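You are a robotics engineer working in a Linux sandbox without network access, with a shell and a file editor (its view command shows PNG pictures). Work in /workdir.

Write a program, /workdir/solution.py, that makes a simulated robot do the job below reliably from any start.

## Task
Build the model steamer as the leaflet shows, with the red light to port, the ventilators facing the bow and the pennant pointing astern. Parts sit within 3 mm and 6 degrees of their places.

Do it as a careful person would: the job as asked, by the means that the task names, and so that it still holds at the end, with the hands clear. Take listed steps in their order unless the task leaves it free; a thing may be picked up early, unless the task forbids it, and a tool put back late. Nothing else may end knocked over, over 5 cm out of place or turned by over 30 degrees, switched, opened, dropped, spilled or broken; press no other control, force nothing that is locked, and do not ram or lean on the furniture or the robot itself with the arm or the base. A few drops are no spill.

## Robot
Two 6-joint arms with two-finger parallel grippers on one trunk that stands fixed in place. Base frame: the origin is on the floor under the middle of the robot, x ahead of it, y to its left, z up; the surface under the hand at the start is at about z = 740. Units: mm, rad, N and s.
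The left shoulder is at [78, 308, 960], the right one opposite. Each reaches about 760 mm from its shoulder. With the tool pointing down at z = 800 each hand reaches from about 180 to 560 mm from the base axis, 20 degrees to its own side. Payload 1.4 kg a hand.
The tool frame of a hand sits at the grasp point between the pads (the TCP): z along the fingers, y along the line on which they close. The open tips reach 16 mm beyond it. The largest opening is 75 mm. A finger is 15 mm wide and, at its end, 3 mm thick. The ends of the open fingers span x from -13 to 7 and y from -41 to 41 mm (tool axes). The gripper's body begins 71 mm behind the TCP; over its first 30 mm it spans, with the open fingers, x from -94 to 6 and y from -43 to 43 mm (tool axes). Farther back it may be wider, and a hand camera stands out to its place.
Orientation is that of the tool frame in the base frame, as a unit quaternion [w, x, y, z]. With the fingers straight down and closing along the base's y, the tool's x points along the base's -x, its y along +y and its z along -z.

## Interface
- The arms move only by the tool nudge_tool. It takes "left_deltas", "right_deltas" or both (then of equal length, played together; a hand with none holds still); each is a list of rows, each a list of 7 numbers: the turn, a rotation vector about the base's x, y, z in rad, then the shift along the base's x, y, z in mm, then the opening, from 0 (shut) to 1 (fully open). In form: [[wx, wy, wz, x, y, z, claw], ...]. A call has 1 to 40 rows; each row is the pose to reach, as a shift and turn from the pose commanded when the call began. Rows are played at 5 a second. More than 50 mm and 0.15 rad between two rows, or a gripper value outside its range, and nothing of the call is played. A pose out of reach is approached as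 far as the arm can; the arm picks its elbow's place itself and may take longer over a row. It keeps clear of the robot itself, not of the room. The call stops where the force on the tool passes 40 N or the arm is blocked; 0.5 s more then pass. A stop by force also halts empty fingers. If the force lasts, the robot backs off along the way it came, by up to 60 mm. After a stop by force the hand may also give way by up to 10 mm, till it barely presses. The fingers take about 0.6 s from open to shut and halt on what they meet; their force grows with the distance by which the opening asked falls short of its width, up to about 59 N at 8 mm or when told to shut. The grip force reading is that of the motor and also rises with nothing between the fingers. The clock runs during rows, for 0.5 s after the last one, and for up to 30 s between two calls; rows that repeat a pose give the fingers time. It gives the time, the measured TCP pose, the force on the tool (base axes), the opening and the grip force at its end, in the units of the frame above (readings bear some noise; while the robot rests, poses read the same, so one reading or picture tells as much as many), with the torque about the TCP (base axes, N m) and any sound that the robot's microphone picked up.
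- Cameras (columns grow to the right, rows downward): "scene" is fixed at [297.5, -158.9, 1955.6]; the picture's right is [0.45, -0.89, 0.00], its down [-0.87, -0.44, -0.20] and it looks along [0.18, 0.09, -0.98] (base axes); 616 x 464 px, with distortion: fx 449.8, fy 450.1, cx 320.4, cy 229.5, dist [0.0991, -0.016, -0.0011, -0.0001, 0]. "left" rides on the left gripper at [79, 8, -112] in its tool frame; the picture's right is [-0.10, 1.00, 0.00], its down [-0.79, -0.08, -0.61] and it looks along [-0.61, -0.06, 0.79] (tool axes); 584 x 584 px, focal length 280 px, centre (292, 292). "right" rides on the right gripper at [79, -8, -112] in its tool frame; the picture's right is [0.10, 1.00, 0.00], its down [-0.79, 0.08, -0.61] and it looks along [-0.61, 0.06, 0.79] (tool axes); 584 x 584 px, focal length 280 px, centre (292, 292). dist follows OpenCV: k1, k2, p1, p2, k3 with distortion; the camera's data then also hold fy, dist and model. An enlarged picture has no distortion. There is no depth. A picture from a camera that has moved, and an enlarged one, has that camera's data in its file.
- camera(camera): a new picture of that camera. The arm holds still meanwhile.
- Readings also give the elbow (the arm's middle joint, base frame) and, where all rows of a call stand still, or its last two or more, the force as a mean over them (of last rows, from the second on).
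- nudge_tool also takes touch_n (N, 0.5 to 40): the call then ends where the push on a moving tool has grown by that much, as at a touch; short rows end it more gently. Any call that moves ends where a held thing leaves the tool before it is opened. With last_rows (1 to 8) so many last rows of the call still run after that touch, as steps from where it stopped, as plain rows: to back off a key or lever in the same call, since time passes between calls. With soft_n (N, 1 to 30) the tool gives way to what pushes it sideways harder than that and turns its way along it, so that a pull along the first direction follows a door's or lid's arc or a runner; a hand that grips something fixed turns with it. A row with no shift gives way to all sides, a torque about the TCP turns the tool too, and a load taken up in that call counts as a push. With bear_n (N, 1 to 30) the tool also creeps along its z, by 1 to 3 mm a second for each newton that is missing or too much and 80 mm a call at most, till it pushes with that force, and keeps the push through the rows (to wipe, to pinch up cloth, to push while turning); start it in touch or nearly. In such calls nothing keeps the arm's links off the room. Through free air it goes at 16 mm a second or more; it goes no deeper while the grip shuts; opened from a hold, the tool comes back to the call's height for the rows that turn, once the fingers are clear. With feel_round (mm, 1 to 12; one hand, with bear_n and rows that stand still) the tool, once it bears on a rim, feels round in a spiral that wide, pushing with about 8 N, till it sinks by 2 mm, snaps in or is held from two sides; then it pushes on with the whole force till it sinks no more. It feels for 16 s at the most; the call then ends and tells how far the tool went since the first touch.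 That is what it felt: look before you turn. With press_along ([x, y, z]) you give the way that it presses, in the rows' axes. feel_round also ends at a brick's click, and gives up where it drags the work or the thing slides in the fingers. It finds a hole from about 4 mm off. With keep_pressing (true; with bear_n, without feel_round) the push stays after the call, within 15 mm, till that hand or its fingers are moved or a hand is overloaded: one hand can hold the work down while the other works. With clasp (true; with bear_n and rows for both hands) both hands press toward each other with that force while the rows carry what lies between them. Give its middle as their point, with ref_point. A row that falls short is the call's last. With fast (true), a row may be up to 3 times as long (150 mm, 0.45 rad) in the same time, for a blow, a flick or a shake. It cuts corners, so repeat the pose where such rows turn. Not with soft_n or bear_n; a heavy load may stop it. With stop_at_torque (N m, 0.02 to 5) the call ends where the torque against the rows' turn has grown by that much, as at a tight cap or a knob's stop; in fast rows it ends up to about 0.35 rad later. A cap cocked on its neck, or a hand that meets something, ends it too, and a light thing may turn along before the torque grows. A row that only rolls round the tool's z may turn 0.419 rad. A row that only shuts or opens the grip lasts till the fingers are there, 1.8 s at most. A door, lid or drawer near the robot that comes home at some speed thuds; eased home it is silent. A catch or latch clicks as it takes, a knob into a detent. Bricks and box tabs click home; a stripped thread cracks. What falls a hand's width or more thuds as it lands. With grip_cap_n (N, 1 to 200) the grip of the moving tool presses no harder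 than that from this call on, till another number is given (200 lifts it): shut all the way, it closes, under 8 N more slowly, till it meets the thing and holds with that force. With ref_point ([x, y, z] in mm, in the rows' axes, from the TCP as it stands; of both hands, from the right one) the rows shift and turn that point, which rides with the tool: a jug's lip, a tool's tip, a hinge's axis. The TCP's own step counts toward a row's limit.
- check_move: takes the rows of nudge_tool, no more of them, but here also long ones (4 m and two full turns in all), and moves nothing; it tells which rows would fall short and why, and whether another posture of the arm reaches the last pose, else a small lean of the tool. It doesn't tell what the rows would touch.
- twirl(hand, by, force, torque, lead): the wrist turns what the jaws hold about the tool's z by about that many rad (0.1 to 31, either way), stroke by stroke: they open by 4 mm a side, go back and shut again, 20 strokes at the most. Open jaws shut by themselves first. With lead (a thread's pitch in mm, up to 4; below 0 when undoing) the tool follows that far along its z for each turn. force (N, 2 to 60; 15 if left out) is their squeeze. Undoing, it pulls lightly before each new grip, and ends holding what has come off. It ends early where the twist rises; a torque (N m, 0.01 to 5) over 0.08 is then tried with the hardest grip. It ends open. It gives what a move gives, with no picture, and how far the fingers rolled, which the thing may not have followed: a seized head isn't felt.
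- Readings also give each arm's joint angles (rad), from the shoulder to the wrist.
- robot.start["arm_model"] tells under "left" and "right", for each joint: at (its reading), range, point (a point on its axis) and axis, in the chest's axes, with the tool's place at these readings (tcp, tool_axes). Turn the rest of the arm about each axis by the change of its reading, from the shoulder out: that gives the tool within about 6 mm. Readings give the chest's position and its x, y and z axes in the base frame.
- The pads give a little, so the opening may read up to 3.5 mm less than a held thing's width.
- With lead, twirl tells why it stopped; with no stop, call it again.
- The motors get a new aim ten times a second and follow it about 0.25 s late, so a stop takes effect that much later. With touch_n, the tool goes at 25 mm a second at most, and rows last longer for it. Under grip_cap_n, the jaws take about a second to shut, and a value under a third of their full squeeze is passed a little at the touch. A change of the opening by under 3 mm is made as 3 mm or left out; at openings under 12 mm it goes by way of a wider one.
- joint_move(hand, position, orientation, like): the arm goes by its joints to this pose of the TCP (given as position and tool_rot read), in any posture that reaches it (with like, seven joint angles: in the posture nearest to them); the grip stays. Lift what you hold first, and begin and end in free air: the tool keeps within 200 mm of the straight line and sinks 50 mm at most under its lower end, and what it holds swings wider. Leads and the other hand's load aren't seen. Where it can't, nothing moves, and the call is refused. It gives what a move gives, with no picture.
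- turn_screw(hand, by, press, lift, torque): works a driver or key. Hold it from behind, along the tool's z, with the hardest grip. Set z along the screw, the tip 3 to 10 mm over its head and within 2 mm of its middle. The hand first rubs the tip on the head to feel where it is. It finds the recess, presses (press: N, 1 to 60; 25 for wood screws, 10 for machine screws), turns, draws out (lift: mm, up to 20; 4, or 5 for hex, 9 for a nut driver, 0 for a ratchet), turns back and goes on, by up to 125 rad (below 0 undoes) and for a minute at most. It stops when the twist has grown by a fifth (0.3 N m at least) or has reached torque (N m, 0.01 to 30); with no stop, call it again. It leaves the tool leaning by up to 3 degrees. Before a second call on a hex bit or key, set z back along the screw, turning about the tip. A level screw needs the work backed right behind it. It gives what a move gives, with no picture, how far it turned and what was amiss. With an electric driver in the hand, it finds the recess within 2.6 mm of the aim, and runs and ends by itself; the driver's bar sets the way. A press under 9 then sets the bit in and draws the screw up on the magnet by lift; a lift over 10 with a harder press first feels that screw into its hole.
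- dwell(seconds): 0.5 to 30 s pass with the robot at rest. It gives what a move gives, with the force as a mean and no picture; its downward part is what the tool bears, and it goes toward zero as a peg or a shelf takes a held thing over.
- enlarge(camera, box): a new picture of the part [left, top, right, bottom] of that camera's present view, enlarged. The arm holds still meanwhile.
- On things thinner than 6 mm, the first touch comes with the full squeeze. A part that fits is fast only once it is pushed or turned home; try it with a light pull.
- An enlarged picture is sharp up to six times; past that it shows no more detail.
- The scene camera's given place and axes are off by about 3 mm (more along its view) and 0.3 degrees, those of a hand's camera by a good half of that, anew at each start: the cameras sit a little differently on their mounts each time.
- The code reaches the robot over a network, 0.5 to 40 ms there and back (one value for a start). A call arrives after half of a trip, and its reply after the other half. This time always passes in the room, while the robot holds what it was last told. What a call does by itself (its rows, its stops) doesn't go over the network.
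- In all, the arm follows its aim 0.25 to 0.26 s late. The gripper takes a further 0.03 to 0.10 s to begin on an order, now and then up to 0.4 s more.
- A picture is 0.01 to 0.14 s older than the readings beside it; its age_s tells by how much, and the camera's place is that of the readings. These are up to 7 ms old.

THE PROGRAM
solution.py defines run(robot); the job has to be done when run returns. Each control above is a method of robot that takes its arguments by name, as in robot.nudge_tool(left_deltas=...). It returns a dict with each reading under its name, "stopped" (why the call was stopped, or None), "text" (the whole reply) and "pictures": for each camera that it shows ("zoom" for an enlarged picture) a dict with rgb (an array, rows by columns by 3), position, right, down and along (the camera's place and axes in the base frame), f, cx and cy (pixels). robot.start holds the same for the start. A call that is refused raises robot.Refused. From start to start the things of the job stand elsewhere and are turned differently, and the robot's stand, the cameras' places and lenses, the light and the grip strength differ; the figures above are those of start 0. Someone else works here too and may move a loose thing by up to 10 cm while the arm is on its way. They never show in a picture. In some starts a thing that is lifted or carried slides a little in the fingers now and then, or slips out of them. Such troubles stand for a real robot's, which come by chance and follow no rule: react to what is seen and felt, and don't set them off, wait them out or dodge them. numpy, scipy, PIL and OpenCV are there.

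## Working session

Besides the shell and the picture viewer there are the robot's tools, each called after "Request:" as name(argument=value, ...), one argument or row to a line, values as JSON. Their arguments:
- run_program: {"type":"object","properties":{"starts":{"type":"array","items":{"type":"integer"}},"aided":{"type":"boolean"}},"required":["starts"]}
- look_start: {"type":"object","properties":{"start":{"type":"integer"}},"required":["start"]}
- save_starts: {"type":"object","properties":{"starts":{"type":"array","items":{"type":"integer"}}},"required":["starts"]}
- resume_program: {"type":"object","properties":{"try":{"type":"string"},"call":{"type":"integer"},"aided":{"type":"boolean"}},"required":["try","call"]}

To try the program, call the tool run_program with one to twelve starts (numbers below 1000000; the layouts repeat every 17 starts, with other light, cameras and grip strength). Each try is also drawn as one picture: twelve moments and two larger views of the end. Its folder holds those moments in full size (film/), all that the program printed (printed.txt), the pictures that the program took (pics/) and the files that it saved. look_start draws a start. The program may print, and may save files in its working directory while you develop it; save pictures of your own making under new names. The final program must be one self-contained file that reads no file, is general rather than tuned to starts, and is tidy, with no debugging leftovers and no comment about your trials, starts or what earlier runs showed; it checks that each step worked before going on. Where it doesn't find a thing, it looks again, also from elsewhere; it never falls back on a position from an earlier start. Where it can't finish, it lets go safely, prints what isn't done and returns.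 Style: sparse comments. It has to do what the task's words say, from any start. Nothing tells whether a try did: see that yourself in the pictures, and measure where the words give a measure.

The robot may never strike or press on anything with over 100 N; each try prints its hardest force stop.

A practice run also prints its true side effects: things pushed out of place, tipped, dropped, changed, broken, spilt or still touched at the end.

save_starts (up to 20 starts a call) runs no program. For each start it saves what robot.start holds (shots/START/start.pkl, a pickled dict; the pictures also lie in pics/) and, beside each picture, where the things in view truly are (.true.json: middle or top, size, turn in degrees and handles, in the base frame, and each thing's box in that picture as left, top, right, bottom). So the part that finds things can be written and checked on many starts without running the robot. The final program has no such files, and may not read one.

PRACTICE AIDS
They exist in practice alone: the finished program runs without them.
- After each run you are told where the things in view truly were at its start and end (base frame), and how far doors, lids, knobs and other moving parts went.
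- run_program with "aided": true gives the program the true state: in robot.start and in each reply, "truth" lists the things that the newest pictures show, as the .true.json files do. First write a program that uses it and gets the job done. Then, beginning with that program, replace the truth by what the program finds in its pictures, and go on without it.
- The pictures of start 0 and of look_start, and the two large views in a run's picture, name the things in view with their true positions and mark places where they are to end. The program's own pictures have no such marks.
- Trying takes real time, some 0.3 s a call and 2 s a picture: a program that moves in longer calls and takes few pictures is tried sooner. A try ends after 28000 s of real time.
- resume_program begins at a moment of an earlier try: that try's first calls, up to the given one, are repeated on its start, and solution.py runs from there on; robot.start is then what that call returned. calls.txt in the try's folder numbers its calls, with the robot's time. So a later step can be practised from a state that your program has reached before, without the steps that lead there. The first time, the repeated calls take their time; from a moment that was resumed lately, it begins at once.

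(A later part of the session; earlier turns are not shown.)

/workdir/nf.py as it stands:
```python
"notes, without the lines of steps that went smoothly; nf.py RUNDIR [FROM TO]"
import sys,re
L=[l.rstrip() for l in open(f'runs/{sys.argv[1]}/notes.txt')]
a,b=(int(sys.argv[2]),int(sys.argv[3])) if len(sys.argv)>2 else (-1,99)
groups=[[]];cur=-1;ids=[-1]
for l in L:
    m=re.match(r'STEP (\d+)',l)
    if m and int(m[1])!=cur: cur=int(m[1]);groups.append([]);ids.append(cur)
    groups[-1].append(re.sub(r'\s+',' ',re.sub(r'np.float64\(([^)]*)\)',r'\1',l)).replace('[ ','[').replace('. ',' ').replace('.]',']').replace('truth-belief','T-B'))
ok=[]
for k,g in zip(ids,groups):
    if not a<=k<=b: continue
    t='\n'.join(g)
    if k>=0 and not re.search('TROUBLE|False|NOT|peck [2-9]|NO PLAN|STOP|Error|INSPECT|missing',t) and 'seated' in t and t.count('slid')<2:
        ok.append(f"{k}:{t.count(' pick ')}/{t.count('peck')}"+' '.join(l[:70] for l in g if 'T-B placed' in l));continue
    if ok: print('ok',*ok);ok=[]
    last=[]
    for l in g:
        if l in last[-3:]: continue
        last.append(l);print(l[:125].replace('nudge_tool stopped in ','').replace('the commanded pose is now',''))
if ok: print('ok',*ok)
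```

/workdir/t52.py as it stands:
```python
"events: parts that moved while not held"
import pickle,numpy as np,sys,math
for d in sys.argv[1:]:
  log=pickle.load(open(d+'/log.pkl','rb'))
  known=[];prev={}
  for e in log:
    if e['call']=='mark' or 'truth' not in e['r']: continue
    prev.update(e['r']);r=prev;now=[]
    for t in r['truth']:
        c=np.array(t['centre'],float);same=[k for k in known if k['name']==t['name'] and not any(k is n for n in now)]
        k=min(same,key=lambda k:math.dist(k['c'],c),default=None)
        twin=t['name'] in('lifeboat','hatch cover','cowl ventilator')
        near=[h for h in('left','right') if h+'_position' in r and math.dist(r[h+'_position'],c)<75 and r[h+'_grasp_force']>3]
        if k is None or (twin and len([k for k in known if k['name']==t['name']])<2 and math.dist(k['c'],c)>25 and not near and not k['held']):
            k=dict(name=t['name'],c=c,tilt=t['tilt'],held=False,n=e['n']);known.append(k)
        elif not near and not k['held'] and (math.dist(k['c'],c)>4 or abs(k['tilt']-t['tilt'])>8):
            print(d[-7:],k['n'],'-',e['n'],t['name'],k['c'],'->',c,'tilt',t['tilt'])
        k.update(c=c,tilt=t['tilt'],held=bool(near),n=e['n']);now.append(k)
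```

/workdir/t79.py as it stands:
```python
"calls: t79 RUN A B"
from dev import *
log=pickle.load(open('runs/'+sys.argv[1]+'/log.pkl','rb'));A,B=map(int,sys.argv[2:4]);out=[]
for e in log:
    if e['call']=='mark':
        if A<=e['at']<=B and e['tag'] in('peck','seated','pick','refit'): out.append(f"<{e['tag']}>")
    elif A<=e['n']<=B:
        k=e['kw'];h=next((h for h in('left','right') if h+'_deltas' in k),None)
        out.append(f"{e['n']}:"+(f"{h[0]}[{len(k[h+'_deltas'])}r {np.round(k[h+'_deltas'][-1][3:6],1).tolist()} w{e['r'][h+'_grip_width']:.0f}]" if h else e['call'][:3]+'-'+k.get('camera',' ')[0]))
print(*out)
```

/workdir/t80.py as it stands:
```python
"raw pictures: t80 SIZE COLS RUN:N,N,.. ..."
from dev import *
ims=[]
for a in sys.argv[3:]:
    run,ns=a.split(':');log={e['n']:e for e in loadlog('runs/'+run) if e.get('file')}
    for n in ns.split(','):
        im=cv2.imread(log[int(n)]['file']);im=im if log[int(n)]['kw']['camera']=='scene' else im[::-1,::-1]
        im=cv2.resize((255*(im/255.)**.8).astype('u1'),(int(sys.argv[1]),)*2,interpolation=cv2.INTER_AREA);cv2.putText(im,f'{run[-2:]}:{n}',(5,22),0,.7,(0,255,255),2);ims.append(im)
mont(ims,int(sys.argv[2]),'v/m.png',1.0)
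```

```bash
cd /workdir; cat src/i_search.py; cat src/c_kit.py
```

```text
# ---------------------------------------------------------------- searching for the parts


SHADES = [np.arange(-1.4, 1.9, 0.03), np.arange(-1.7, 0.9, 0.03), np.arange(2.3, 5.62, 0.08)]


def colour_likes():
    """For each colour, twelve times the log of how likely every shade is."""
    likes = [-0.5 * sum(((axis - m) / v).astype(np.float32) ** 2 for axis, m, v in zip(np.ix_(*SHADES), mean, vary)).ravel()
             - math.log(np.prod(vary)) for mean, vary in COLOURS.values()]
    return np.array([(12 * np.maximum(like, -2.5)).astype(np.int8) for like in likes])


class View:
    """A picture with the shade of each pixel, what is known to show there, and how well that explains the shade."""

    HIDDEN, ELSEWHERE, ON_TABLE, ON_MAT, ON_DECK, ON_PART = range(6)

    def __init__(self, site, pic):
        self.pic, self.likes, self.hull = pic, site.likes, [(site.belly, site.ship, 0.0), (site.slipway, site.ship, -0.3)]
        self.scale = pic.f / norm(view_centre(site, pic) - pic.T[:3, 3])
        self.shows = np.ones(pic.size[::-1], np.uint8)
        self.paint([apply(site.ship, box(*TABLE, -10, -10))], self.ON_TABLE)
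        self.paint([apply(site.ship, box(*MAT, 0, 0))], self.ON_MAT)
        for shape in (site.belly, site.easel, site.ship_parts):
            self.paint([apply(site.ship, points) for points in shape.solids], self.ELSEWHERE)
        self.paint([apply(site.ship, mirrored([(0.98 * x, 0.94 * y, MAIN_DECK) for x, y in SHEER]))], self.ON_DECK)
        self.paint([apply(T, points) for shape, T, _ in pic.fingers() for points in shape.solids], self.HIDDEN)
        logs = np.log(pic.rgb + np.float32(6))
        feature = np.dstack([logs[..., 0] - logs[..., 1], logs[..., 2] - logs[..., 1], logs.mean(2)])
        casts = np.vstack([np.zeros((300, 3)), *[feature[::6, ::6][self.shows[::6, ::6] == where] - COLOURS[colour][0]
                                                 for where, colour in ((self.ON_TABLE, 'wood'), (self.ON_MAT, 'mat'))]])
        feature -= np.clip(np.median(casts[norm(casts[:, :2], axis=1) < 0.17], 0), -0.15, 0.15).astype(np.float32)
        bins = [np.round((feature[..., k] - axis[0]) / (axis[1] - axis[0])).astype(int) for k, axis in enumerate(SHADES)]
        self.shade = np.ravel_multi_index(bins, tuple(map(len, SHADES)), 'clip').astype(np.int32)
        wood, shade, glare, mat = self.likes[-4:, self.shade]
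        self.bare = np.max([wood, shade, mat, np.where(np.isin(self.shows, (self.ON_TABLE, self.ON_DECK)), glare - 12, 0)], 0).clip(6)
        self.explained = self.bare.copy()
        self.cover([(site.deck_fittings, site.ship)])

    def corners(self, points):
        """The outline of a convex solid in the picture."""
        depth = (points - self.pic.T[:3, 3]) @ self.pic.T[:3, 2] - 20
        cut = [(points[i] * depth[j] - points[j] * depth[i]) / (depth[j] - depth[i])
               for i in np.flatnonzero(depth <= 0) for j in np.flatnonzero(depth > 0)]
        points = np.vstack([points[depth > 0], *cut])
        return [cv2.convexHull(np.round(self.pic.project(points)[0]).astype(np.int32))] if len(points) > 2 else []

    def paint(self, solids, value):
        for corners in filter(None, map(self.corners, solids)):
            cv2.fillPoly(self.shows, corners, value)
            cv2.polylines(self.shows, corners, True, value, 3)

    def cover(self, bodies):
        """Takes in that these bodies show in the picture, each solid in front of those that begin lower."""
        solids = [(apply(T, points), colour) for shape, T in bodies for points, colour in zip(shape.solids, shape.colours)]
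        front = np.zeros(self.shows.shape, np.uint8)
        for points, colour in sorted(solids, key=lambda solid: solid[0][:, 2].min()):
            cv2.fillPoly(front, self.corners(points), int(colour) + 1)
        for colour in np.unique(front[front > 0]) - 1:
            near = cv2.dilate((front == colour + 1).astype(np.uint8), np.ones((int(2 * self.scale) * 2 + 3,) * 2)) > 0
            self.explained[near] = np.maximum(self.explained[near], self.likes[colour, self.shade[near]] + 6)
            self.shows[near & (self.shows != self.HIDDEN)] = self.ON_PART

    def odds(self, colours, at=np.s_[:, :]):
        """How much pixels speak for these colours, from -1 to 1."""
        return np.clip((self.likes[colours, self.shade[at]].astype(np.float32) - self.explained[at]) / 36, -1, 1)

    def match(self, shape, Ts, chosen, in_front=False):
        """For each pose: the pixels that speak for it less those against, the open pixels, and all its pixels."""
        pic = self.pic
        R = Ts[:, :3, :3].transpose(0, 2, 1)
        P = shape.skin[chosen] @ R + Ts[:, None, :3, 3]
        uv, depth = pic.project(P)
        facing = ((pic.T[:3, 3] - P) * (shape.skin_normal[chosen] @ R)).sum(2)
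        area = np.maximum(facing, 0) * pic.f ** 2 / np.maximum(depth, 30) ** 3
        u, v = np.clip(uv + 0.5, 0, pic.size - 1).astype(int).transpose(2, 0, 1)
        odds, shows = self.odds(shape.skin_colour[chosen], (v, u)), self.shows[v, u]
        seen = area * pic.inside(uv, 0) * (shows != self.HIDDEN) * np.where((shows == self.ON_PART) & (odds < 0.1), 1.0 if in_front else 0.25, 1)
        return (seen * odds).sum(1), seen.sum(1), area.sum(1)

    def seeds(self, kind):
        """Pixels around which the kind's colours gather, and how strongly."""
        shape = kind.shape
        shares = np.bincount(shape.skin_colour, 1.2 + shape.skin_normal[:, 2])
        shares = shares / shares.sum()
        blur = self.scale * np.sort(shape.high - shape.low)[1:].mean() / 3.5
        shrink = max(1, int(blur / 2.5))
        found = 0
        for colour in np.flatnonzero(shares > 0.04):
            dense = cv2.blur(np.maximum(self.odds(colour), 0) * (self.shows >= self.ON_TABLE), (shrink, shrink))
            near, far = (cv2.GaussianBlur(dense[::shrink, ::shrink], (0, 0), k * blur / shrink) for k in (1, 3))
            found = found + np.sqrt(shares[colour] * np.clip(near - 0.7 * far, 0, shares[colour]))
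        peaks = np.argwhere((found >= cv2.dilate(found, np.ones((9, 9)))) & (found > 0.22))
        return [(found[v, u], np.array([u, v]) * shrink) for v, u in peaks]


def best_views(views, shape, T, count):
    """The views that show most of a body, each from another place."""
    areas = np.array([view.match(shape, T[None], slice(0, 200))[1:] for view in views])[..., 0]
    seen, whole = areas.T
    for i in np.flatnonzero(seen):
        seen[i] *= unhidden(views[i].pic.T[:3, 3], apply(T, shape.skin[:30]), views[i].hull).mean()
    chosen = []
    for i in np.argsort(-seen ** 2 / np.maximum(whole, 1e-6)):
        fresh = all(view.pic.f != views[i].pic.f or norm(view.pic.T - views[i].pic.T) > 5 for view in chosen)
        if fresh and len(chosen) < count and seen[i] > 0.4 * whole[i] > 0:
            chosen.append(views[i])
    return chosen


def laid(kind, Rs, places, ground):
    """Poses with these turns, the middle over these places, lowered onto the ground."""
    Ts = np.tile(np.eye(4), (len(Rs), 1, 1))
    Ts[:, :3, :3] = Rs
    Ts[:, :2, 3] = places - (Rs @ kind.shape.centre)[:, :2]
    P = kind.rim @ Rs.transpose(0, 2, 1) + Ts[:, None, :3, 3]
    Ts[:, 2, 3] = (ground.heights.ravel()[ground.cells(P)] - P[..., 2]).max(1)
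    return Ts


def distinct(kind, Ts, scores, keep):
    """The indices of the best poses that differ from each other."""
    best = []
    for i in np.argsort(-scores)[:150]:
        if len(best) < keep and not (best and kind.apart(Ts[i], Ts[best]).min() < 0.4 * kind.shape.radius):
            best.append(i)
    return best


def uneven(kind, T, ground):
    return np.ptp(ground.levels[2][ground.cells(apply(T, kind.rim))]) > 2


def guesses(site, views, kind, place, ray, ground):
    """For each way of lying, the poses near a line of sight in which the kind's colours match the views best."""
    shape, yaws = kind.shape, [rz(a * DEG) for a in range(0, 360, 15)]
    groups = [[R @ rest[:3, :3] for R in yaws[:1 if kind.round and abs(rest[2, 2]) > 0.99 else None]] for rest in kind.rests]
    x, y, z = apply(inv(site.ship), place)
    for distance, outward in ((x - MAT[0], 180), (MAT[1] - x, 0), (y - MAT[2], -90), (MAT[3] - y, 90)):
        if abs(distance) < shape.radius and z < 50:
            turn = site.ship[:3, :3] @ rz(outward * DEG)
            steepest = min(30 * DEG, 16 / shape.radius)
            groups += [[turn @ ry(k * steepest) @ turn.T @ R for R in groups[0]] for k in (0.5, 1)]
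    views = best_views(views, shape, pose(place - shape.centre), 2)
    step, found, rng = 0.22 * shape.radius, [], np.random.default_rng(0)
    grid = np.array(list(itertools.product((-2, -1, 0, 1, 2), repeat=2))) * step
    level_moves = np.array(list(itertools.product((-1, 0, 1), (-1, 0, 1), [0], [0], (-1, 0, 1))))
    groups = [(Rs, level_moves) for Rs in groups]
    if place[2] > MAT_TOP + 50 or site.surveys > 1 and uneven(kind, pose(place - shape.centre), ground):
        groups += [(Rotation.random(200, rng).as_matrix(), np.r_[np.zeros((1, 5)), rng.normal(0, (1, 1, 2, 2, 2), (70, 5))])]
    for Rs, moves in groups if views else []:
        height = apply(laid(kind, np.array(Rs[:1]), place[:2], ground)[0], shape.centre)[2]
        middle = place + ray * (height - place[2]) / ray[2]
        Rs, places = np.repeat(Rs, len(grid), 0), np.tile(middle[:2] + grid, (len(Rs), 1))
        for size, keep, samples in ((0.5, 6, 80), (0.3, 4, 250), (0.2, 3, 400), (0.1, 3, 400), (0, 2, 400)):
            Ts = laid(kind, Rs, places, ground)
            scores = sum(view.match(shape, Ts, slice(0, samples))[0] for view in views)
            best = distinct(kind, Ts, scores, keep)
            turns = Rotation.from_rotvec(moves[:, 2:] * size * 15 * DEG).as_matrix()
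            Rs, places = (turns @ Rs[best, None]).reshape(-1, 3, 3), (places[best, None] + moves[:, :2] * size * step).reshape(-1, 2)
        found += [(scores[i] + 1e9 * (not found), Ts[i]) for i in best]
    return [T for score, T in sorted(found, key=lambda guess: -guess[0])[:7] if score > 0]


def leaning_in(socket, toward):
    """The motion by which the thin flagstaff falls against the rim of a mast's hole; toward the rack's corners it leans farther."""
    lean = math.atan((0.28 if socket[2, 3] < MAT_TOP + 30 else 0.15) / np.abs(rz(toward)[:, 0] @ socket[:3, :2]).max())
    return twist(np.r_[rz(toward)[:, 1] * lean, 0, 0, 0], socket[:3, 3] + 11.5 * UP)


def standing(site, views, name, near=None):
    """Poses of a part on the pegs or in the holes that take it."""
    kind, found = site.kinds[name], []
    spins = [pose(R=rz(a * DEG)) for a in range(0, 360, 360 if kind.round else 180 if kind.pegs_apart else 15)]
    for socket, lead, owner in site.sockets(name):
        shown = best_views(views, kind.shape, socket, 2) if near is None or norm((socket[:3, 3] - near)[:2]) < 35 else []
        if shown:
            leans = [leaning_in(socket, yaw_of(socket) + a * DEG) for a in range(0, 360, 5)] if name == 'flagstaff' != owner else []
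            Ts = np.array([lean @ socket @ spin for lean in [np.eye(4), *leans] for spin in spins])
            scores = sum(view.match(kind.shape, Ts, slice(0, 400))[0] for view in shown)
            found += [Ts[i] for i in distinct(kind, Ts, scores, 4) if scores[i] > 0]
    return found


class Find:
    """A pose of a part, refined on the views, and how well they bear it out."""

    def __init__(self, site, views, name, T):
        shape = site.kinds[name].shape
        self.name, self.score, self.sure, self.likely, self.T = name, -np.inf, False, False, T
        views, blockers = best_views(views, shape, T, 3), site.blockers()
        if not views:
            return
        middle = apply(T, shape.centre)
        self.T = align([view.pic for view in views], [(shape, T)], middle, spread((4, 4, 10), (4, 4, 1.5)), blockers,
                       np.clip(shape.radius / 5, 3.5, 9), most=150, finest=3 / views[0].scale).move @ T
        sums = []
        for view in views:
            fit = align([view.pic], [(shape, self.T)], middle, spread(0.3, 0.7), blockers, 0, most=150, finest=max(0.5, 2.5 / view.scale))
            eye, T = view.pic.T[:3, 3], fit.move @ self.T
            own = np.flatnonzero(unhidden(eye, apply(T, shape.skin[:400]), [(shape, T, 0.0)]))
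            shown = own[unhidden(eye, apply(T, shape.skin[own]), blockers)]
            areas = np.r_[view.match(shape, T[None], shown, True)[:2]], view.match(shape, T[None], own)[2]
            sums.append([*np.r_[areas] * shape.patch * max(1, len(shape.skin) / 400), fit.count * fit.support, fit.count])
        good, seen, whole, hits, count = np.array(sums).T
        self.colour, self.support = good.sum() / max(seen.sum(), 1), hits.sum() / max(count.sum(), 1)
        self.score = (good.sum() + 0.3 * seen.sum()) * self.support * (1 + 0.25 * self.T[2, 2])
        self.likely = self.colour > 0 and self.support > 0.3
        self.shown = min(1, (seen / np.maximum(whole, 1)).max())
        self.sure = self.colour > 0.1 and self.support > 0.42 and self.shown > 0.5 and (self.colour + self.support) * self.shown ** 0.5 > 0.75


def refined(site, views, name, starts):
    """Finds from these poses; one that lies upside down is also tried upright."""
    finds, flip = [Find(site, views, name, T) for T in starts], twist(np.r_[math.pi, 0, 0, 0, 0, 0], site.kinds[name].shape.centre)
    return finds + [Find(site, views, name, find.T @ flip) for find in finds if find.likely and find.T[2, 2] < -0.9]


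def places(views, kind, ground):
    """Where the kind's colours gather, first the plainest places and those on which most views agree: the place and the line of sight."""
    seeds = [(strength * view.scale ** 0.15, k, view.pic.rays(uv)) for k, view in enumerate(views) for strength, uv in view.seeds(kind)]
    seeds = sorted(seeds, key=lambda seed: -seed[0])[:150]
    eyes = np.array([view.pic.T[:3, 3] for view in views])
    spots = np.array([ground.hit(eyes[k], ray, min(kind.shape.centre[2], 20)) for _, k, ray in seeds])
    votes = []
    for spot, (strength, k, _) in zip(spots, seeds):
        others = {tuple(eyes[j].round(-1)): s for s, j, ray in seeds[::-1] if norm(eyes[j] - eyes[k]) > 30
                  and norm(np.cross(unit(ray), spot - eyes[j])) < 0.5 * kind.shape.radius + 5}
        votes.append(strength + 0.5 * sum(sorted(others.values())[-2:]))
    ranks = np.minimum(np.argsort(np.argsort(votes)[::-1]), 3 * np.arange(len(votes)) + 1.5)
    return [(spots[i], seeds[i][2]) for i in np.argsort(ranks)]


def candidates(site, views, name, ground, tried):
    """Finds of a part at its sockets, where it was, and at four more of the places that show its colours."""
    kind, most = site.kinds[name], len(tried) + 4
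    starts = standing(site, views, name) + [part.T for part in site.former if part.name == name]
    for place, ray in places(views, kind, ground):
        if len(tried) < most and all(norm(place - other) > 0.7 * kind.shape.radius + 5 for other in tried):
            tried.append(place)
            starts += guesses(site, views, kind, place, ray, ground)
    return refined(site, views, name, starts)


def discover(site, views, names):
    """Finds parts of these names in the views, the most evident first, and adds them to the site; gives the doubtful finds."""
    names, tried, doubtful = list(names), {name: [] for name in names}, []
    ground = site.room(surveyed=True)
    for view in views:
        view.cover([(p.shape, p.T) for p in site.lying()])
    for wanted in (BIG, *[set(names)] * 4):
        finds = [find for name in sorted(set(names) & set(wanted)) for find in candidates(site, views, name, ground, tried[name])]
        while any(find.sure for find in finds):
            best = max(finds, key=lambda find: (find.sure, find.score))
            part = Part(best.name, site.kinds[best.name], best.T)
            part.find = best  #D
            site.parts.append(part)
            names.remove(best.name)
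            for view in views:
                view.cover([(part.shape, part.T)])
            finds = [find for find in finds if find is not best and find.name in names and find.likely]
            near = [norm(find.T[:3, 3] - part.T[:3, 3]) < 2 * part.shape.radius + 60 for find in finds]
            finds = [Find(site, views, find.name, find.T) if again else find for find, again in zip(finds, near)]
        doubtful += [find for find in finds if find.likely]
    return sorted([find for find in doubtful if find.name in names], key=lambda find: -find.score)

# ---------------------------------------------------------------- the kit
# Ship axes: x to the bow, y to port, z up from the mat. A part's origin is the middle of its foot.

MAT_TOP, MAT_THICK, MAIN_DECK = 750.0, 10.0, 84.6
MAT = (-378.9, 378.9, -264.0, 63.6)
TABLE = (-594.0, 594.0, -289.0, 494.0)
SHEER = [(-220, 0.01), (-218, 10.7), (-212, 20.7), (-200, 31.5), (-185, 39.6), (-160, 47.2), (-130, 50.1), (60, 50.1),
         (100, 48.0), (130, 42.6), (160, 33.1), (185, 21.8), (205, 10.2), (220.2, 0.01)]
RACK_HOLES = {'foremast': (230, -240, 0), 'mainmast': (280, -240, 0), 'flagstaff': (330, -240, 0)}
BIG = ('boat deck', 'saloon', *RACK_HOLES)


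def peg(x, y, z, r, h, bevel=1.2):
    return lathe([(r, z), (r, z + h - bevel), (r - bevel, z + h)], x, y, 20), 'wood'


def hole(r, z, x=0.0, y=0.0):
    return rod(r, z - 0.1, z + 0.1, x, y, 24), 'dark'


def slipway():
    """What stands fast: the hull on its stand, the mat and the rack."""
    z = MAIN_DECK
    return [(mirrored([(x, y, h) for x, y in SHEER for h in (z, z - 6.4)]), 'wood'),
            hole(2.95, z, -208), hole(4.9, z, -148), hole(4.9, z, 145),
            (block(27, 38, z, z + 6.6, -118), 'brown'), (block(27, 38, z, z + 6.6, 108), 'brown'),
            peg(-35, 0, z, 2.6, 39.5), peg(25, 0, z, 2.6, 39.5), peg(178, 0, z, 2.8, 10.3),
            peg(-178, 12, z, 2.3, 8.3), peg(-178, -12, z, 2.3, 8.3),
            (block(317, 87.6, 0, 11.3), 'dark'), (box(*MAT, -1, 0), 'mat'), (box(210, 350, -255, -225, 0, 20), 'yellow')]


def trim():
    """The bits that stand fast and have neither the table's colour nor the mat's."""
    rim = [(mirrored([(x, y + 1, MAIN_DECK - h) for x, y in SHEER for h in (6, 7)]), 'dark')]
    return rim + slipway()[:-2] + slipway()[-1:]


def belly():
    rows = [(x * k, y * k * k, z) for x, y in SHEER for k, z in ((0.995, 76), (0.98, 52))]
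    return [(mirrored(rows + [(-170, 10, 22), (185, 2, 22), (-120, 30, 24), (100, 30, 24)]), 'dark')]


def easel():
    return [(np.array([(x, y, z) for x in (105, 560) for y, z in ((140, -10), (295, 295), (340, -10))], float), 'white')]


def saloon():
    windows = [(block(9.7, 0.4, 12.2, 20.8, 20 * k, y), 'dark') for k in range(-3, 4) for y in (28, -28)]
    return [(block(150, 56, 0, 28), 'white'), hole(3.05, 28, 30), hole(3.05, 28, -30), *windows]


def boat_deck():
    pegs = ((-61, 38, 2.1, 7), (-33, 38, 2.1, 7), (22, 38, 3.1, 10), (72, 41, 2.6, 8), (63, 12, 2.6, 10))
    return [(block(170, 98, 0, 4.7), 'brown'), (box(-66, 36, -13, 13, 4.7, 19.7), 'white'), peg(14, 0, 19.7, 5, 16, 1.5),
            *[(block(11.7, 15.8, 19.6, 19.9, x), 'dark') for x in (-52, -34, -16)],
            *[peg(x, s * y, 4.7, r, h) for x, y, r, h in pegs for s in (1, -1)]]


def wheelhouse():
    return [(block(29.8, 43.8, 0, 28), 'teak'), (block(29.8, 43.8, 28, 30), 'white'), peg(0, 0, 30, 2.9, 8),
            *[(block(0.4, 10, 14.7, 24, x, y), 'dark') for x in (14.9, -14.9) for y in (-13, 0, 13)],
            *[(block(18.2, 0.4, 14.7, 24, 0, y), 'dark') for y in (21.9, -21.9)]]


def cabin():
    ports = [(rod(2.8, y - 0.2, y + 0.2, 0, 11.6, 20)[:, [0, 2, 1]], 'dark') for y in (21.9, -21.9)]
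    return [(block(27.9, 43.8, 0, 20.1), 'white'), (block(27.9, 43.8, 20.1, 22), 'grey'), *ports]


def hatch():
    return [(block(34, 45.9, 0, 15.7), 'grey'), *[(block(2.1, 45, 15.6, 16, x), 'dark') for x in (8, -8)]]


def funnel():
    bands = (0, 35.9, 41, 50.9, 56, 67.9)
    return [(rod(12.96, a, b), c) for a, b, c in zip(bands, bands[1:], ('dark', 'white', 'red', 'white', 'dark'))]


def binnacle():
    return [(lathe([(7.47, 0), (7.47, 13), (5.8, 18), (3.35, 20)]), 'brass')]


def capstan():
    return [(lathe([(9.05, 0), (9.05, 3.3), (6.15, 9.4)]), 'blue'), (rod(6.5, 3, 13.9), 'blue'), (rod(11, 13.9, 18.9), 'blue')]


def side_light(colour):
    return [(rod(6.5, 0, 3), 'brass'), (lathe([(6.5, 3), (6.5, 15), (3.05, 19)]), colour)]


def barrel():
    return [(rod(9, 0, 16), 'white'), (rod(4, -0.1, 16.1), 'dark')]


def ventilator():
    ahead = pose((0, 0, 35), ry(math.pi / 2))
    cowl, mouth = lathe([(3, -7.1), (6.85, -3), (9, 3.9), (9.05, 8)], n=16), rod(7.75, 7.8, 8.35, n=16)
    return [(rod(6.25, 0, 32), 'yellow'), (apply(ahead, cowl), 'yellow'), (apply(ahead, mouth), 'red')]


def lifeboat():
    def ring(z, beam, length):
        lines = ((0, 10.1), (10, 9.45), (19, 7.8), (26, 5.4), (30.5, 3), (33, 0.3))
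        return [(s * x * length / 33, y * beam, z) for x, y in lines for s in (1, -1)]
    ridge = [(s * x, 0.4, z) for x, z in ((10, 22.6), (30.5, 21)) for s in (1, -1)]
    return [(block(41.7, 12.8, 0, 9.9), 'teak'), (mirrored(ring(18.8, 1, 33) + ridge), 'orange'),
            (mirrored(ring(18.8, 1, 33) + ring(12.7, 0.92, 31.3) + ring(7.8, 0.57, 26.5)), 'white')]


def foremast():
    return [(lathe([(3.4, 0), (4.9, 1.5), (5.1, 105)]), 'yellow'), (rod(7.05, 105, 108), 'yellow'),
            (lathe([(3.6, 108), (3.6, 151.5), (2.1, 153)]), 'yellow')]


def mainmast():
    return [(lathe([(3.3, 0), (4.8, 1.5), (4.8, 99.7)]), 'teak'), (lathe([(4.8, 99.7), (2.9, 145)]), 'dark')]


def flagstaff():
    return [(lathe([(2.1, 0), (3.1, 1), (3.1, 80)]), 'white'),
            (mirrored([(3.1, 0.7, 58.4), (3.1, 0.7, 78), (36, 0.7, 68)]), 'red')]


class Kind:
    """A sort of part: its shape, the turns that leave it the same, its ways of lying and where to pinch it."""

    def __init__(self, solids, order, step, pinch_at, pinch_turns=(0,), leans=(0,), pegs_apart=0.0, widest=68.0, either_end=False):
        self.shape, self.round, self.pegs_apart, self.widest = Shape(solids, step), order > 2, pegs_apart, widest
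        self.spins = order == 1 and not pegs_apart
        self.same = np.array([pose(R=rz(2 * math.pi * k / order)) for k in range(order)])
        if either_end:
            self.same = np.vstack([self.same, self.same @ twist(np.r_[math.pi, 0, 0, 0, 0, 0], self.shape.centre)])
        self.pinch_at, self.pinch_turns, self.leans = np.array(pinch_at, float), pinch_turns, leans
        volumes = [ConvexHull(points).volume for points in self.shape.solids]
        self.mass_centre = np.average(self.shape.boxes.mean(1), 0, volumes)
        self.rests = self.find_rests()
        surface = np.vstack([self.shape.points, self.shape.edge, self.shape.skin])
        self.rim = thinned(surface, self.shape.radius / 3.5)

    def apart(self, T, others):
        """About how far the part's ends would move from one pose to each of the others."""
        centre = self.shape.centre
        shift = norm(others[:, :3, :3] @ centre + others[:, :3, 3] - apply(T, centre), axis=1)
        turn = norm(others[:, :3, 2] - T[:3, 2], axis=1)
        if not self.round:
            turn += norm(others[:, None, :3, 0] - self.same[:, :3, 0] @ T[:3, :3].T, axis=2).min(1)
        return shift + turn * self.shape.radius

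    def tipping(self, rest):
        """How far the part can be tilted from a way of lying and still rock back."""
        points = (self.shape.points - self.mass_centre) @ rest[:3, :3].T
        foot = points[points[:, 2] < points[:, 2].min() + 0.1]
        return min(math.atan2((foot @ rz(k * math.pi / 8)[0]).max(), -foot[0, 2]) for k in range(16))

    def find_rests(self):
        """The poses in which it lies still on a level top, upright first."""
        points, rests, downs = self.shape.points - self.mass_centre, [np.eye(4)], [-UP]
        facets, rocked = ConvexHull(points).equations, np.array([rz(a * DEG) @ unit(np.array([0.4, 0, -1])) for a in range(360)])
        for *down, depth in facets[np.argsort(-facets[:, 3])]:
            R = Rotation.align_vectors([-UP], [down])[0].as_matrix()
            steady = (points @ (rocked @ R).T).max(0).min() > -depth - 0.17
            if steady and (self.same[:, :3, :3] @ down @ np.transpose(downs)).max() < 0.9:
                downs.append(down)
                rests.append(pose((*-(R @ self.mass_centre)[:2], -(self.shape.points @ R[2]).min()), R))
        return rests


def make_kinds():
    def axis(*heights):
        return [(0, 0, z) for z in heights]

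    def leans(most, step):
        return range(-most, most + 1, step)
    square, around = (0, 90), range(0, 360, 15)
    return {
        'saloon': Kind(saloon(), 2, 1.5, [(x, 0, z) for x in (-30, 0, 30) for z in (14, 18)], (0,), leans(30, 6), 60),
        'boat deck': Kind(boat_deck(), 1, 1.2, [(14, 0, 28), (14, 0, 31), (-50, 0, 14), (-15, 0, 14), (22, 0, 14)], around, leans(15, 15), 60, 28),
        'funnel': Kind(funnel(), 24, 0.8, axis(25, 36, 48, 58)),
        'wheelhouse': Kind(wheelhouse(), 2, 0.7, axis(15, 20, 24), square, leans(18, 6), 24),
        'lifeboat': Kind(lifeboat(), 2, 0.7, axis(13, 15, 17), (0,), leans(40, 8), 28),
        'ventilator': Kind(ventilator(), 1, 0.5, axis(14, 20, 34), around),
        'binnacle': Kind(binnacle(), 24, 0.4, axis(7, 9.5, 12)),
        'green light': Kind(side_light('green'), 24, 0.4, axis(7, 9.5, 12), (0,), leans(8, 8)),
        'red light': Kind(side_light('red'), 48, 0.4, axis(7, 9.5, 12), (0,), leans(8, 8)),
        'capstan': Kind(capstan(), 24, 0.5, axis(12, 16)),
        'stern cabin': Kind(cabin(), 2, 0.7, axis(11, 14, 17), square, leans(18, 6), 24),
        'hatch cover': Kind(hatch(), 2, 0.7, axis(8, 10, 12), square, leans(24, 6), 40),
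        'flagstaff': Kind(flagstaff(), 1, 0.5, axis(36, 46, 72), around, widest=7),
        'mainmast': Kind(mainmast(), 24, 0.7, axis(42, 55, 70, 90)),
        'foremast': Kind(foremast(), 24, 0.7, axis(42, 55, 70, 90)),
        'lamp': Kind(barrel(), 24, 0.4, axis(6, 8, 10, 12), either_end=True),
    }


# The leaflet's order: the part, what carries it, its place there, its turn, and how far it slides home.
LEAFLET = [
    ('saloon', None, (-5, 0, MAIN_DECK), 0, 39.5),
    ('boat deck', None, (-5, 0, MAIN_DECK + 28), 0, 11.5),
    ('wheelhouse', 'boat deck', (63, 0, 4.7), 0, 10),
    ('funnel', 'boat deck', (14, 0, 19.7), 0, 16),
    ('lifeboat', 'boat deck', (-47, 38, 4.7), 0, 7),
    ('lifeboat', 'boat deck', (-47, -38, 4.7), 0, 7),
    ('ventilator', 'boat deck', (22, 38, 4.7), 0, 10),
    ('ventilator', 'boat deck', (22, -38, 4.7), 0, 10),
    ('red light', 'boat deck', (72, 41, 4.7), 0, 8),
    ('green light', 'boat deck', (72, -41, 4.7), 0, 8),
    ('binnacle', 'wheelhouse', (0, 0, 30), 0, 8),
    ('capstan', None, (178, 0, MAIN_DECK), 0, 10.3),
    ('hatch cover', None, (-118, 0, MAIN_DECK), 0, 6.6),
    ('hatch cover', None, (108, 0, MAIN_DECK), 0, 6.6),
    ('stern cabin', None, (-178, 0, MAIN_DECK), 0, 8.3),
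    ('foremast', None, (145, 0, MAIN_DECK - 22), 0, 22),
    ('mainmast', None, (-148, 0, MAIN_DECK - 22), 0, 22),
    ('flagstaff', None, (-208, 0, MAIN_DECK - 22), 180, 22),
    ('lamp', 'foremast', (0, 0, 108), 0, 45),
]
STAGES = [(0,), (1,), (2, 3), (4, 5), (6, 7), (8, 9, 10), (11, 12, 13, 14), (15, 16, 17), (18,)]
```

```bash
cd /workdir; export OMP_NUM_THREADS=1 OPENBLAS_NUM_THREADS=1; python3 t79.py 024_start82 990 1005; cat t95.py; cat t96.py; python3 t80.py 420 4 024_start82:997,998,999,1000
```

```text
990:enl-l 991:r[1r [0.0, 0.0, 0.0] w22] 992:r[13r [-29.1, -30.9, 10.5] w22] 993:cam-r 994:enl-r 995:enl-l <seated> 996:r[16r [6.9, -18.6, 9.5] w18] 997:cam-r 998:enl-r <refit> 999:enl-r 1000:enl-l <seated> 1001:l[21r [-255.8, 135.5, -10.5] w75] 1002:l[2r [4.4, 3.5, -1.9] w75] 1003:r[27r [-409.1, -457.2, 100.8] w75]
"pictures of a seat check with the cameras used: t95 RUN AT.."
from dev import *
d='runs/'+sys.argv[1];log=loadlog(d);site=Site(NS(start=start_of(0)));ims=[];es={e['n']:e for e in log if e['call']!='mark'}
for at in map(int,sys.argv[2:]):
    m=next(e for e in log if e['call']=='mark' and e['tag']=='seated' and e['at']==at)
    zs=[es[n] for n in range(at-3,at+1) if es[n]['call']=='enlarge'][-len(m['cams']):];restore(site,zs[0]['snap'])
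    for z,C in zip(zs,m['cams']):
        p=loadpic(z['file']);p.T=C
        ims.append(draw(p,[(site.slipway,site.ship),(site.kinds[m['name']].shape,m['T'])]+[(q.shape,q.T) for q in site.parts if q.step is not None and q.name!=m['name']],[(site.belly,site.ship,0)],label=str(z['n'])))
mont(ims,len(ims) if len(ims)<4 else (len(ims)+1)//2,'v/m.png',0.75)
"replay seat checks: t96 NAMES RUN.."
from dev import *
site=Site(NS(start=start_of(0)));n=0
for run in sys.argv[2:]:
    log=loadlog(run);es={e['n']:e for e in log if e['call']!='mark'}
    for m in [e for e in log if e['call']=='mark' and e['tag']=='seated' and e['name'] in sys.argv[1] and 'cams' in e]:
        at=m['at'];zs=[es[n] for n in range(at-3,at+1) if es[n]['call']=='enlarge'][-len(m['cams']):];restore(site,zs[0]['snap']);pics=[]
        for z,C in zip(zs,m['cams']):
            p=site.arms[z['kw']['camera']=='right'].mount_picture(loadpic(z['file']));p.T=C;pics.append(p)
        part=min((p for p in site.parts if p.name==m['name']),key=lambda p:norm((p.T-m['T'])[:3,3]))
        f=fit_to_seat(site,pics,part,m['T'],LEAFLET[m['step']][4]);off=motion(f.move,m['T'][:3,3]);d=(off-m['off'])/(DEG,DEG,DEG,1,1,1);n+=1
        if m['name'] in('foremast','mainmast'): d[2]=0
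        if abs(d[2])>3 or norm(d[:2])>1.5 or norm(d[3:])>1 or f.support<.5: print(run[-7:],at,m['name'],f"{m['support']:.2f}>{f.support:.2f}",(m['off']/(DEG,DEG,DEG,1,1,1)).round(1),(off/(DEG,DEG,DEG,1,1,1)).round(1))
print(n)
```

```bash
cd /workdir; export OMP_NUM_THREADS=1 OPENBLAS_NUM_THREADS=1; python3 t95.py 024_start82 1000; cp v/m.png v/a.png; python3 t80.py 440 2 024_start82:997,998; cp v/m.png v/b.png; python3 -c "
import cv2,numpy as np
a=cv2.imread('v/a.png');b=cv2.imread('v/b.png');b=cv2.resize(b,(int(b.shape[1]*a.shape[0]/b.shape[0]),a.shape[0]));cv2.imwrite('v/m.png',np.hstack([b,a]))"
```

```text
(no output)
```

View /workdir/v/m.png

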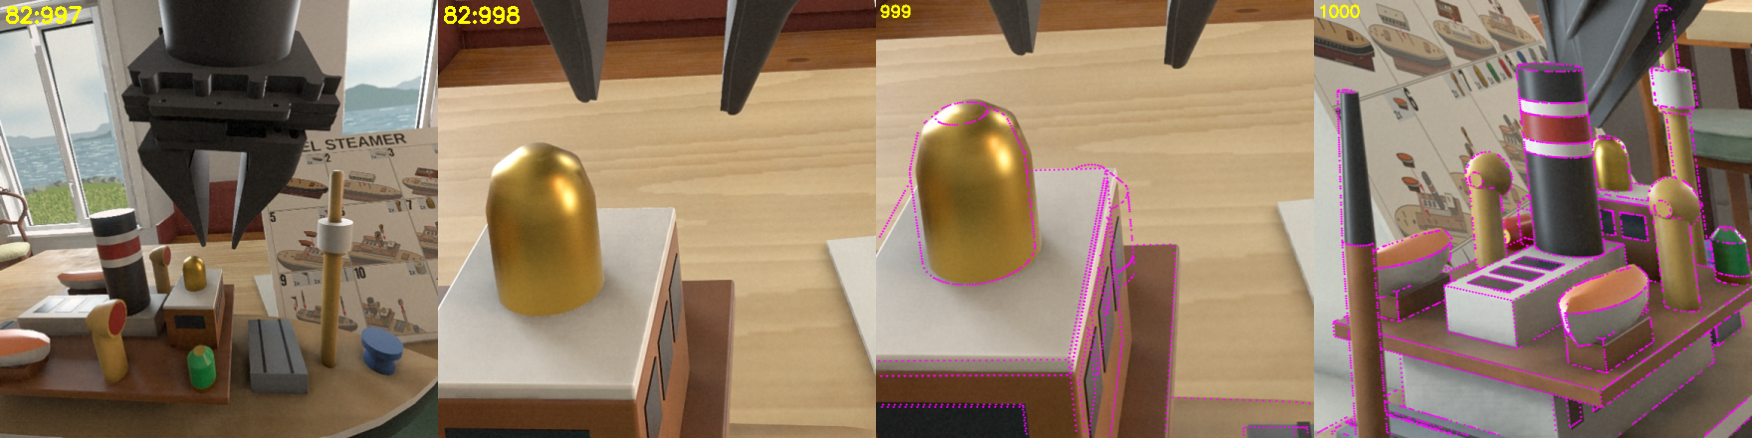

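```bash
cd /workdir; export OMP_NUM_THREADS=1 OPENBLAS_NUM_THREADS=1; for s in 70 74 75 79; do echo == $s; python3 nf.py 024_start$s | cut -c1-220; done; python3 t52.py runs/024_start7* runs/024_start81
```

```text
== 70
ship [579.63 -33.15 750 ] -89.9 0.69
fingers left 0.76 [1.02 -2.36 -1.76]
fingers right 0.79 [1.63 0.64 2.02]
survey: missing []
ok 0:1/1 1:1/1 2:2/1 3:1/1 4:1/1 5:1/1 6:1/1 7:2/1 T-B placed ventilator [0.4 -1 0.7] dyaw -3 tilt 0/0 at [18 -39 140] 8:1/1 9:1/1 10:1/1 11:2/1
STEP 12 n 467 pick hatch cover l w47 t42>42 ln6 e143/53 fr12/12 c9
 refit False 0.05 674
TROUBLE 470 the hatch cover is not where it was
STEP 12 n 471 pick hatch cover r w46 t7>6 ln0 e90/87 fr12/20 c9 ->[30 -240 0]t0
STEP 12 n 482 hold hatch cover r w46 t6>6 ln-0 e88/88 fr18/18 c0 ->[30 -240 0]t0
STEP 12 n 490 pick hatch cover l w47 t31>31 ln-6 e68/55 fr11/12 c5
STEP 12 n 501 hold hatch cover l w47 t30>30 ln-6 e55/55 fr11/11 c2
 peck 0 n1 lead 6.6 land [0.1 0.6] rot [-0.7 -0.2 0.1] h 15 -> [-0.5 -0.1 1 ]
 in drop 0.0 h 1.0 seen [-1.1 1.1 0 -0.4 -0.1 1 ]
 seated hatch cover sup 0.86 n 469 v2 [0.1 0.3 0.4 0.2 0.2 -0 ]
look_around: missing []
ok 13:1/1 14:1/1 15:1/1 16:1/1 17:3/3 18:2/1
== 74
ship [581.69 -73.91 750 ] -90.0 0.75
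fingers left 0.82 [0.1 -0.21 -1.08]
fingers right 0.77 [1.29 -0.08 -1.87]
survey: missing []
ok 0:2/1 1:1/1 2:2/1
STEP 3 n 180 pick funnel l w26 t60>60 ln0 e66/69 fr20/20 c6
STEP 3 n 189 hold funnel l w25 t60>60 ln0 e68/68 fr20/20 c3
 peck 0 n1 lead 16 land [-0.1 -0.5] rot [0 0.2 0.3] h 22 -> [-4 3.1 0.8]
 T-B hover funnel [0.8 1.6 1 ] dyaw 0 tilt 5/0 at [10 2 191]
 peck 1 n1 lead 16 land [-0.5 0.4] rot [-0 0.2 0.2] h 24 -> [-0.2 1 15.7]
 T-B hover funnel [1.4 1.1 1.2] dyaw 0 tilt 4/0 at [11 3 192]
 peck 2 n2 lead 16 land [1.1 0.2] rot [0.1 -0 0.3] h 25 -> [2.4 -0.4 16.1]
 peck 3 n5 lead 16 land [-1 0.9] rot [-1.6 -2.6 -0.2] h 23 -> [-1.5 0.7 7.1]
 in drop 0.0 h 0.0 seen [-0.1 -0.6 0.3 -0.2 -0.3 0.3]
 seated funnel sup 0.81 n 514 v2 [-0.1 0.1 -0.5 0.2 -0.2 0.1]
ok 4:1/1 5:1/1 6:2/1 7:2/1 8:1/1 9:1/1 10:2/1 11:2/1 12:1/1 13:1/2 14:1/2 15:1/1 16:1/1
STEP 17 n 699 pick flagstaff r w6 t10>12 ln0 e118/125 fr20/20 c20 ->[230 -240 0]t0
STEP 17 n 709 hold flagstaff r w5 t12>12 ln0 e125/125 fr20/20 c0 ->[230 -240 0]t0
 peck 0 n3 lead 20 land [0.3 0 ] rot [0.1 -1 -0.4] h 27 -> [-3 0.4 8.9]
 in drop 0.0 h -0.4 seen [-0.1 -0.9 0.2 2.7 -1.3 -0.3]
 from above [231.8 -237.32 -0.03] lean 1 yaw 122 731
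STEP 17 n 732 pick flagstaff l w6 t61>60 ln0 e71/110 fr12/3 c14
STEP 17 n 743 hold flagstaff l w6 t59>59 ln0 e109/109 fr4/4 c7
 slid [7.07 5.41 4.29 1.29 0.19 -2.48]
STEP 17 n 748 hold flagstaff l w6 t64>64 ln-0 e111/111 fr2/2 c12
STEP 17 n 757 hold flagstaff l w6 t64>64 ln-0 e114/114 fr4/4 c8
 slid [-2.83 -0.07 -1.38 -0.1 -0.01 0.32]
STEP 17 n 761 hold flagstaff l w6 t64>64 ln-0 e115/115 fr4/4 c8
 peck 0 n2 lead 22 land [-0.2 0.3] rot [-0.6 -0.3 -0.1] h 30 -> [-0.5 -0.1 13.3]
 in drop 0.0 h 0.2 seen [-0.1 -0.4 0.7 0.2 0.1 -0 ]
 from above [-208.12 0.05 62.56] lean 0 yaw -177 781
 seated flagstaff sup 0.78 n 318 v2 [-0.3 0.2 2.7 -0.1 0.3 -0.1]
ok 18:2/1
== 75
ship [586.72 -87.8 750 ] -90.2 0.72
fingers left 0.84 [-0.17 -0.45 -0.21]
fingers right 0.82 [0.25 1.09 -1.29]
survey: missing ['lamp']
ok 0:1/1 1:1/2 2:2/1 3:2/1 4:1/1 5:1/1 6:1/1 7:1/1 8:2/1 9:1/1 10:1/1 11:1/1
STEP 12 n 465 pick hatch cover l w47 t49>48 ln6 e87/48 fr12/12 c11
STEP 12 n 474 hold hatch cover l w46 t55>55 ln4 e50/50 fr12/12 c7
 lost? 0.45 6 0.45
 T-B hover hatch cover [-2.6 -0.3 2.4] dyaw -2 tilt 6/4 at [-120 0 108]
 peck 0 n3 lead 6.6 land [-0.5 0 ] rot [0.6 -1 0.2] h 13 -> [-1 -1.2 4.6]
 T-B hover hatch cover [-3.8 0.4 2 ] dyaw -2 tilt 6/4 at [-121 2 108]
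 peck 1 n5 lead 6.6 land [0.6 -0.1] rot [0.7 -1.3 -0.1] h 13 -> [-1 -1.1 4.8]
 T-B hover hatch cover [-4.7 -0 1.9] dyaw -1 tilt 5/3 at [-123 1 106]
 peck 2 n1 lead 6.6 land [0.3 0.9] rot [0.9 -0.4 0.4] h 11 -> [-1.8 0.5 4.5]
 peck 3 n8 lead 6.6 land [-1 -0.8] rot [-5 2 -0.2] h 15 -> [-1.1 -2.3 1.3]
 in drop 0.0 h 1.3 seen [-4.8 3.1 0.1 0.1 -0.5 1.7]
 seated hatch cover sup 0.84 n 353 v2 [-0.2 0.1 0 -0.3 0.1 0.1]
ok 13:1/1 14:1/1 15:1/1 16:1/1
STEP 17 n 647 pick flagstaff r w6 t14>12 ln0 e109/106 fr20/20 c20 ->[230 -240 0]t0
STEP 17 n 658 hold flagstaff r w6 t12>12 ln-0 e106/106 fr20/20 c0 ->[230 -240 0]t0
 peck 0 n3 lead 20 land [-0.5 -0.2] rot [-0.2 -1.1 -0.4] h 28 -> [-0.6 -0.4 8.1]
 in drop 0.0 h 0.2 seen [0.4 -0.8 0.9 2.7 0.9 -0.1]
 from above [229.31 -237.75 -0.28] lean 1 yaw 122 680
STEP 17 n 681 pick flagstaff l w6 t60>60 ln0 e71/110 fr12/3 c14
STEP 17 n 691 hold flagstaff l w6 t60>60 ln0 e109/109 fr4/4 c7
 peck 0 n1 lead 22 land [0.2 -0 ] rot [-0.6 -0.6 0.2] h 31 -> [-0.2 1.4 12.4]
 in drop 0.0 h -0.0 seen [0 -0.5 0 0.3 -0.2 0.1]
 from above [-207.87 -0.1 62.55] lean 1 yaw -179 711
 seated flagstaff sup 0.89 n 317 v2 [-1.4 0.1 0.9 -0.2 -0.1 0.1]
survey: missing []
STEP 18 n 773 pick lamp r w18 t48>66 ln0 e64/66 fr20/20 c2
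 refit False 0.24 226
TROUBLE 776 the lamp is not where it was
look_around: missing []
STEP 18 n 784 pick lamp r w18 t36>42 ln0 e54/81 fr15/20 c3
 refit False 0.13 202
TROUBLE 787 the lamp is not where it was
look_around: missing []
NO PLAN lamp
STEP 18 n 813 pick lamp r w18 t35>60 ln0 e62/81 fr15/20 c4
 refit False 0.35 184
TROUBLE 816 the lamp is not where it was
look_around: missing []
STEP 18 n 831 pick lamp l w18 t37>36 ln0 e51/77 fr18/14 c13 ->[15 -225 16]t180
STEP 18 n 842 hold lamp l w17 t37>37 ln-0 e78/78 fr12/12 c1 ->[15 -225 16]t180
STEP 18 n 851 pick lamp r w18 t36>36 ln0 e109/73 fr14/20 c4
STEP 18 n 860 hold lamp r w18 t36>36 ln-0 e74/74 fr13/13 c1
 peck 0 n1 lead 45 land [0.1 0.4] rot [-0.3 0.1 0.8] h 53 -> [0.1 0 29.3]
 in drop 0.0 h -0.9 seen [-0.6 0.5 0.1 -2 -1.2 0.1]
 seated lamp sup 0.52 n 227 v2 [0 -0.1 0.9 0.3 -0.2 -0.6]
 seated lifeboat sup 0.81 n 248 v2 [0.4 0.3 0.6 0 0.1 0.2]
 seated lifeboat sup 0.71 n 471 v2 [0 0.2 0.3 -0.4 0 0.3]
 seated hatch cover sup 0.80 n 415 v2 [-0.1 1 -0.2 -0 0.1 0.1]
 seated stern cabin sup 0.78 n 365 v2 [-0 0.5 0.8 0.5 -0 -0.4]
 seated mainmast sup 0.82 n 372 v2 [-0.1 -0 0.3 0.5 0.1 -0.3]
 seated flagstaff sup 0.81 n 406 v2 [-1.4 0.1 1.4 -0.1 0.1 0.1]
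 seated funnel sup 0.89 n 494 v2 [-0.1 0.1 -0.3 0.2 -0.3 0.1]
 seated ventilator sup 0.75 n 297 v2 [0 -0.1 -1.9 -0.1 -0 0.4]
 seated ventilator sup 0.82 n 343 v2 [0.1 -0 -0.3 -0 -0.1 0.2]
 seated red light sup 0.81 n 161 v2 [0.2 0.1 -0.8 -0.2 -0.1 0.1]
 seated green light sup 0.88 n 316 v2 [-0.2 0.1 0.5 -0.3 -0.1 0.1]
 seated binnacle sup 0.73 n 239 v2 [-0.1 0.2 1.1 -0.2 0 0.4]
 seated capstan sup 0.92 n 187 v2 [-0.1 -0.1 -0 0.1 -0.2 0.1]
 seated hatch cover sup 0.85 n 424 v2 [-0.3 0.6 0.2 -0.1 0.3 -0 ]
 seated lamp sup 0.90 n 232 v2 [-0 0 1.5 0.3 -0.2 -0 ]
== 79
ship [584.53 22.23 750 ] -90.3 0.7
fingers left 0.78 [2.64 -2.42 -3.98]
fingers right 0.7 [-2.4 0.64 2.4 ]
survey: missing []
 T-B survey ventilator [1.1 0.7 -0.5] dyaw 23 tilt 0/4 at [389 -162 12]
ok 0:1/1 1:1/1 2:1/1 3:1/1 4:1/1 5:1/1 6:3/1 7:1/1
STEP 8 n 312 pick red light r w14 t41>43 ln8 e66/61 fr15/2 c17
STEP 8 n 322 hold red light r w13 t43>43 ln6 e59/59 fr2/2 c12
 peck 0 n4 lead 8 land [0.2 0.1] rot [1.4 0.9 1 ] h 12 -> [-0.1 -0.5 7.9]
 peck 1 n6 lead 8 land [-0.6 0.1] rot [1.3 0.6 1.6] h 20 -> [3.2 1.8 7 ]
 T-B hover red light [-0.1 -2.4 0.7] dyaw 0 tilt 2/1 at [66 40 142]
 peck 2 n1 lead 8 land [0.7 0.1] rot [1.1 0.5 1.9] h 15 -> [2.6 -0.3 0.2]
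 in drop 3 h 0.2 seen [0.3 1.4 1.5 2.1 -0.3 0.1]
 lost? 0.48 7 0.52
 seated red light sup 0.80 n 88 v2 [-0 0.6 0.2 0.7 -0.6 -0.2]
ok 9:1/1 10:1/1 11:1/1 12:1/1 13:1/1
STEP 14 n 508 pick stern cabin l w28 t30>30 ln0 e126/73 fr20/20 c1
 refit False 0.02 421
TROUBLE 511 the stern cabin is not where it was
look_around: missing []
STEP 14 n 519 pick stern cabin l w28 t41>42 ln0 e131/93 fr20/20 c3
STEP 14 n 530 hold stern cabin l w28 t43>43 ln-0 e94/94 fr20/20 c1
 peck 0 n2 lead 8.3 land [0.3 -0.4] rot [-0.2 -0.3 -0.1] h 15 -> [0.7 0.1 8.9]
 peck 1 n1 lead 8.3 land [-0.2 0.4] rot [0.2 -0.3 -0.2] h 17 -> [0.2 0.7 0.7]
 in drop 0.0 h 0.7 seen [0.2 1.2 0.2 0 -0.2 0.4]
 seated stern cabin sup 0.81 n 377 v2 [0.2 0.2 0.4 0.2 -0.1 -0.1]
ok 15:1/1 16:1/1 17:2/2 18:2/1
start70 467 - 468 hatch cover [380. 113. 758.] -> [369.  63. 758.] tilt 0
start79 342 - 343 lifeboat [541.  72. 879.] -> [542.  71. 883.] tilt 3
start79 508 - 509 stern cabin [445. 285. 761.] -> [458. 358. 761.] tilt 0
```

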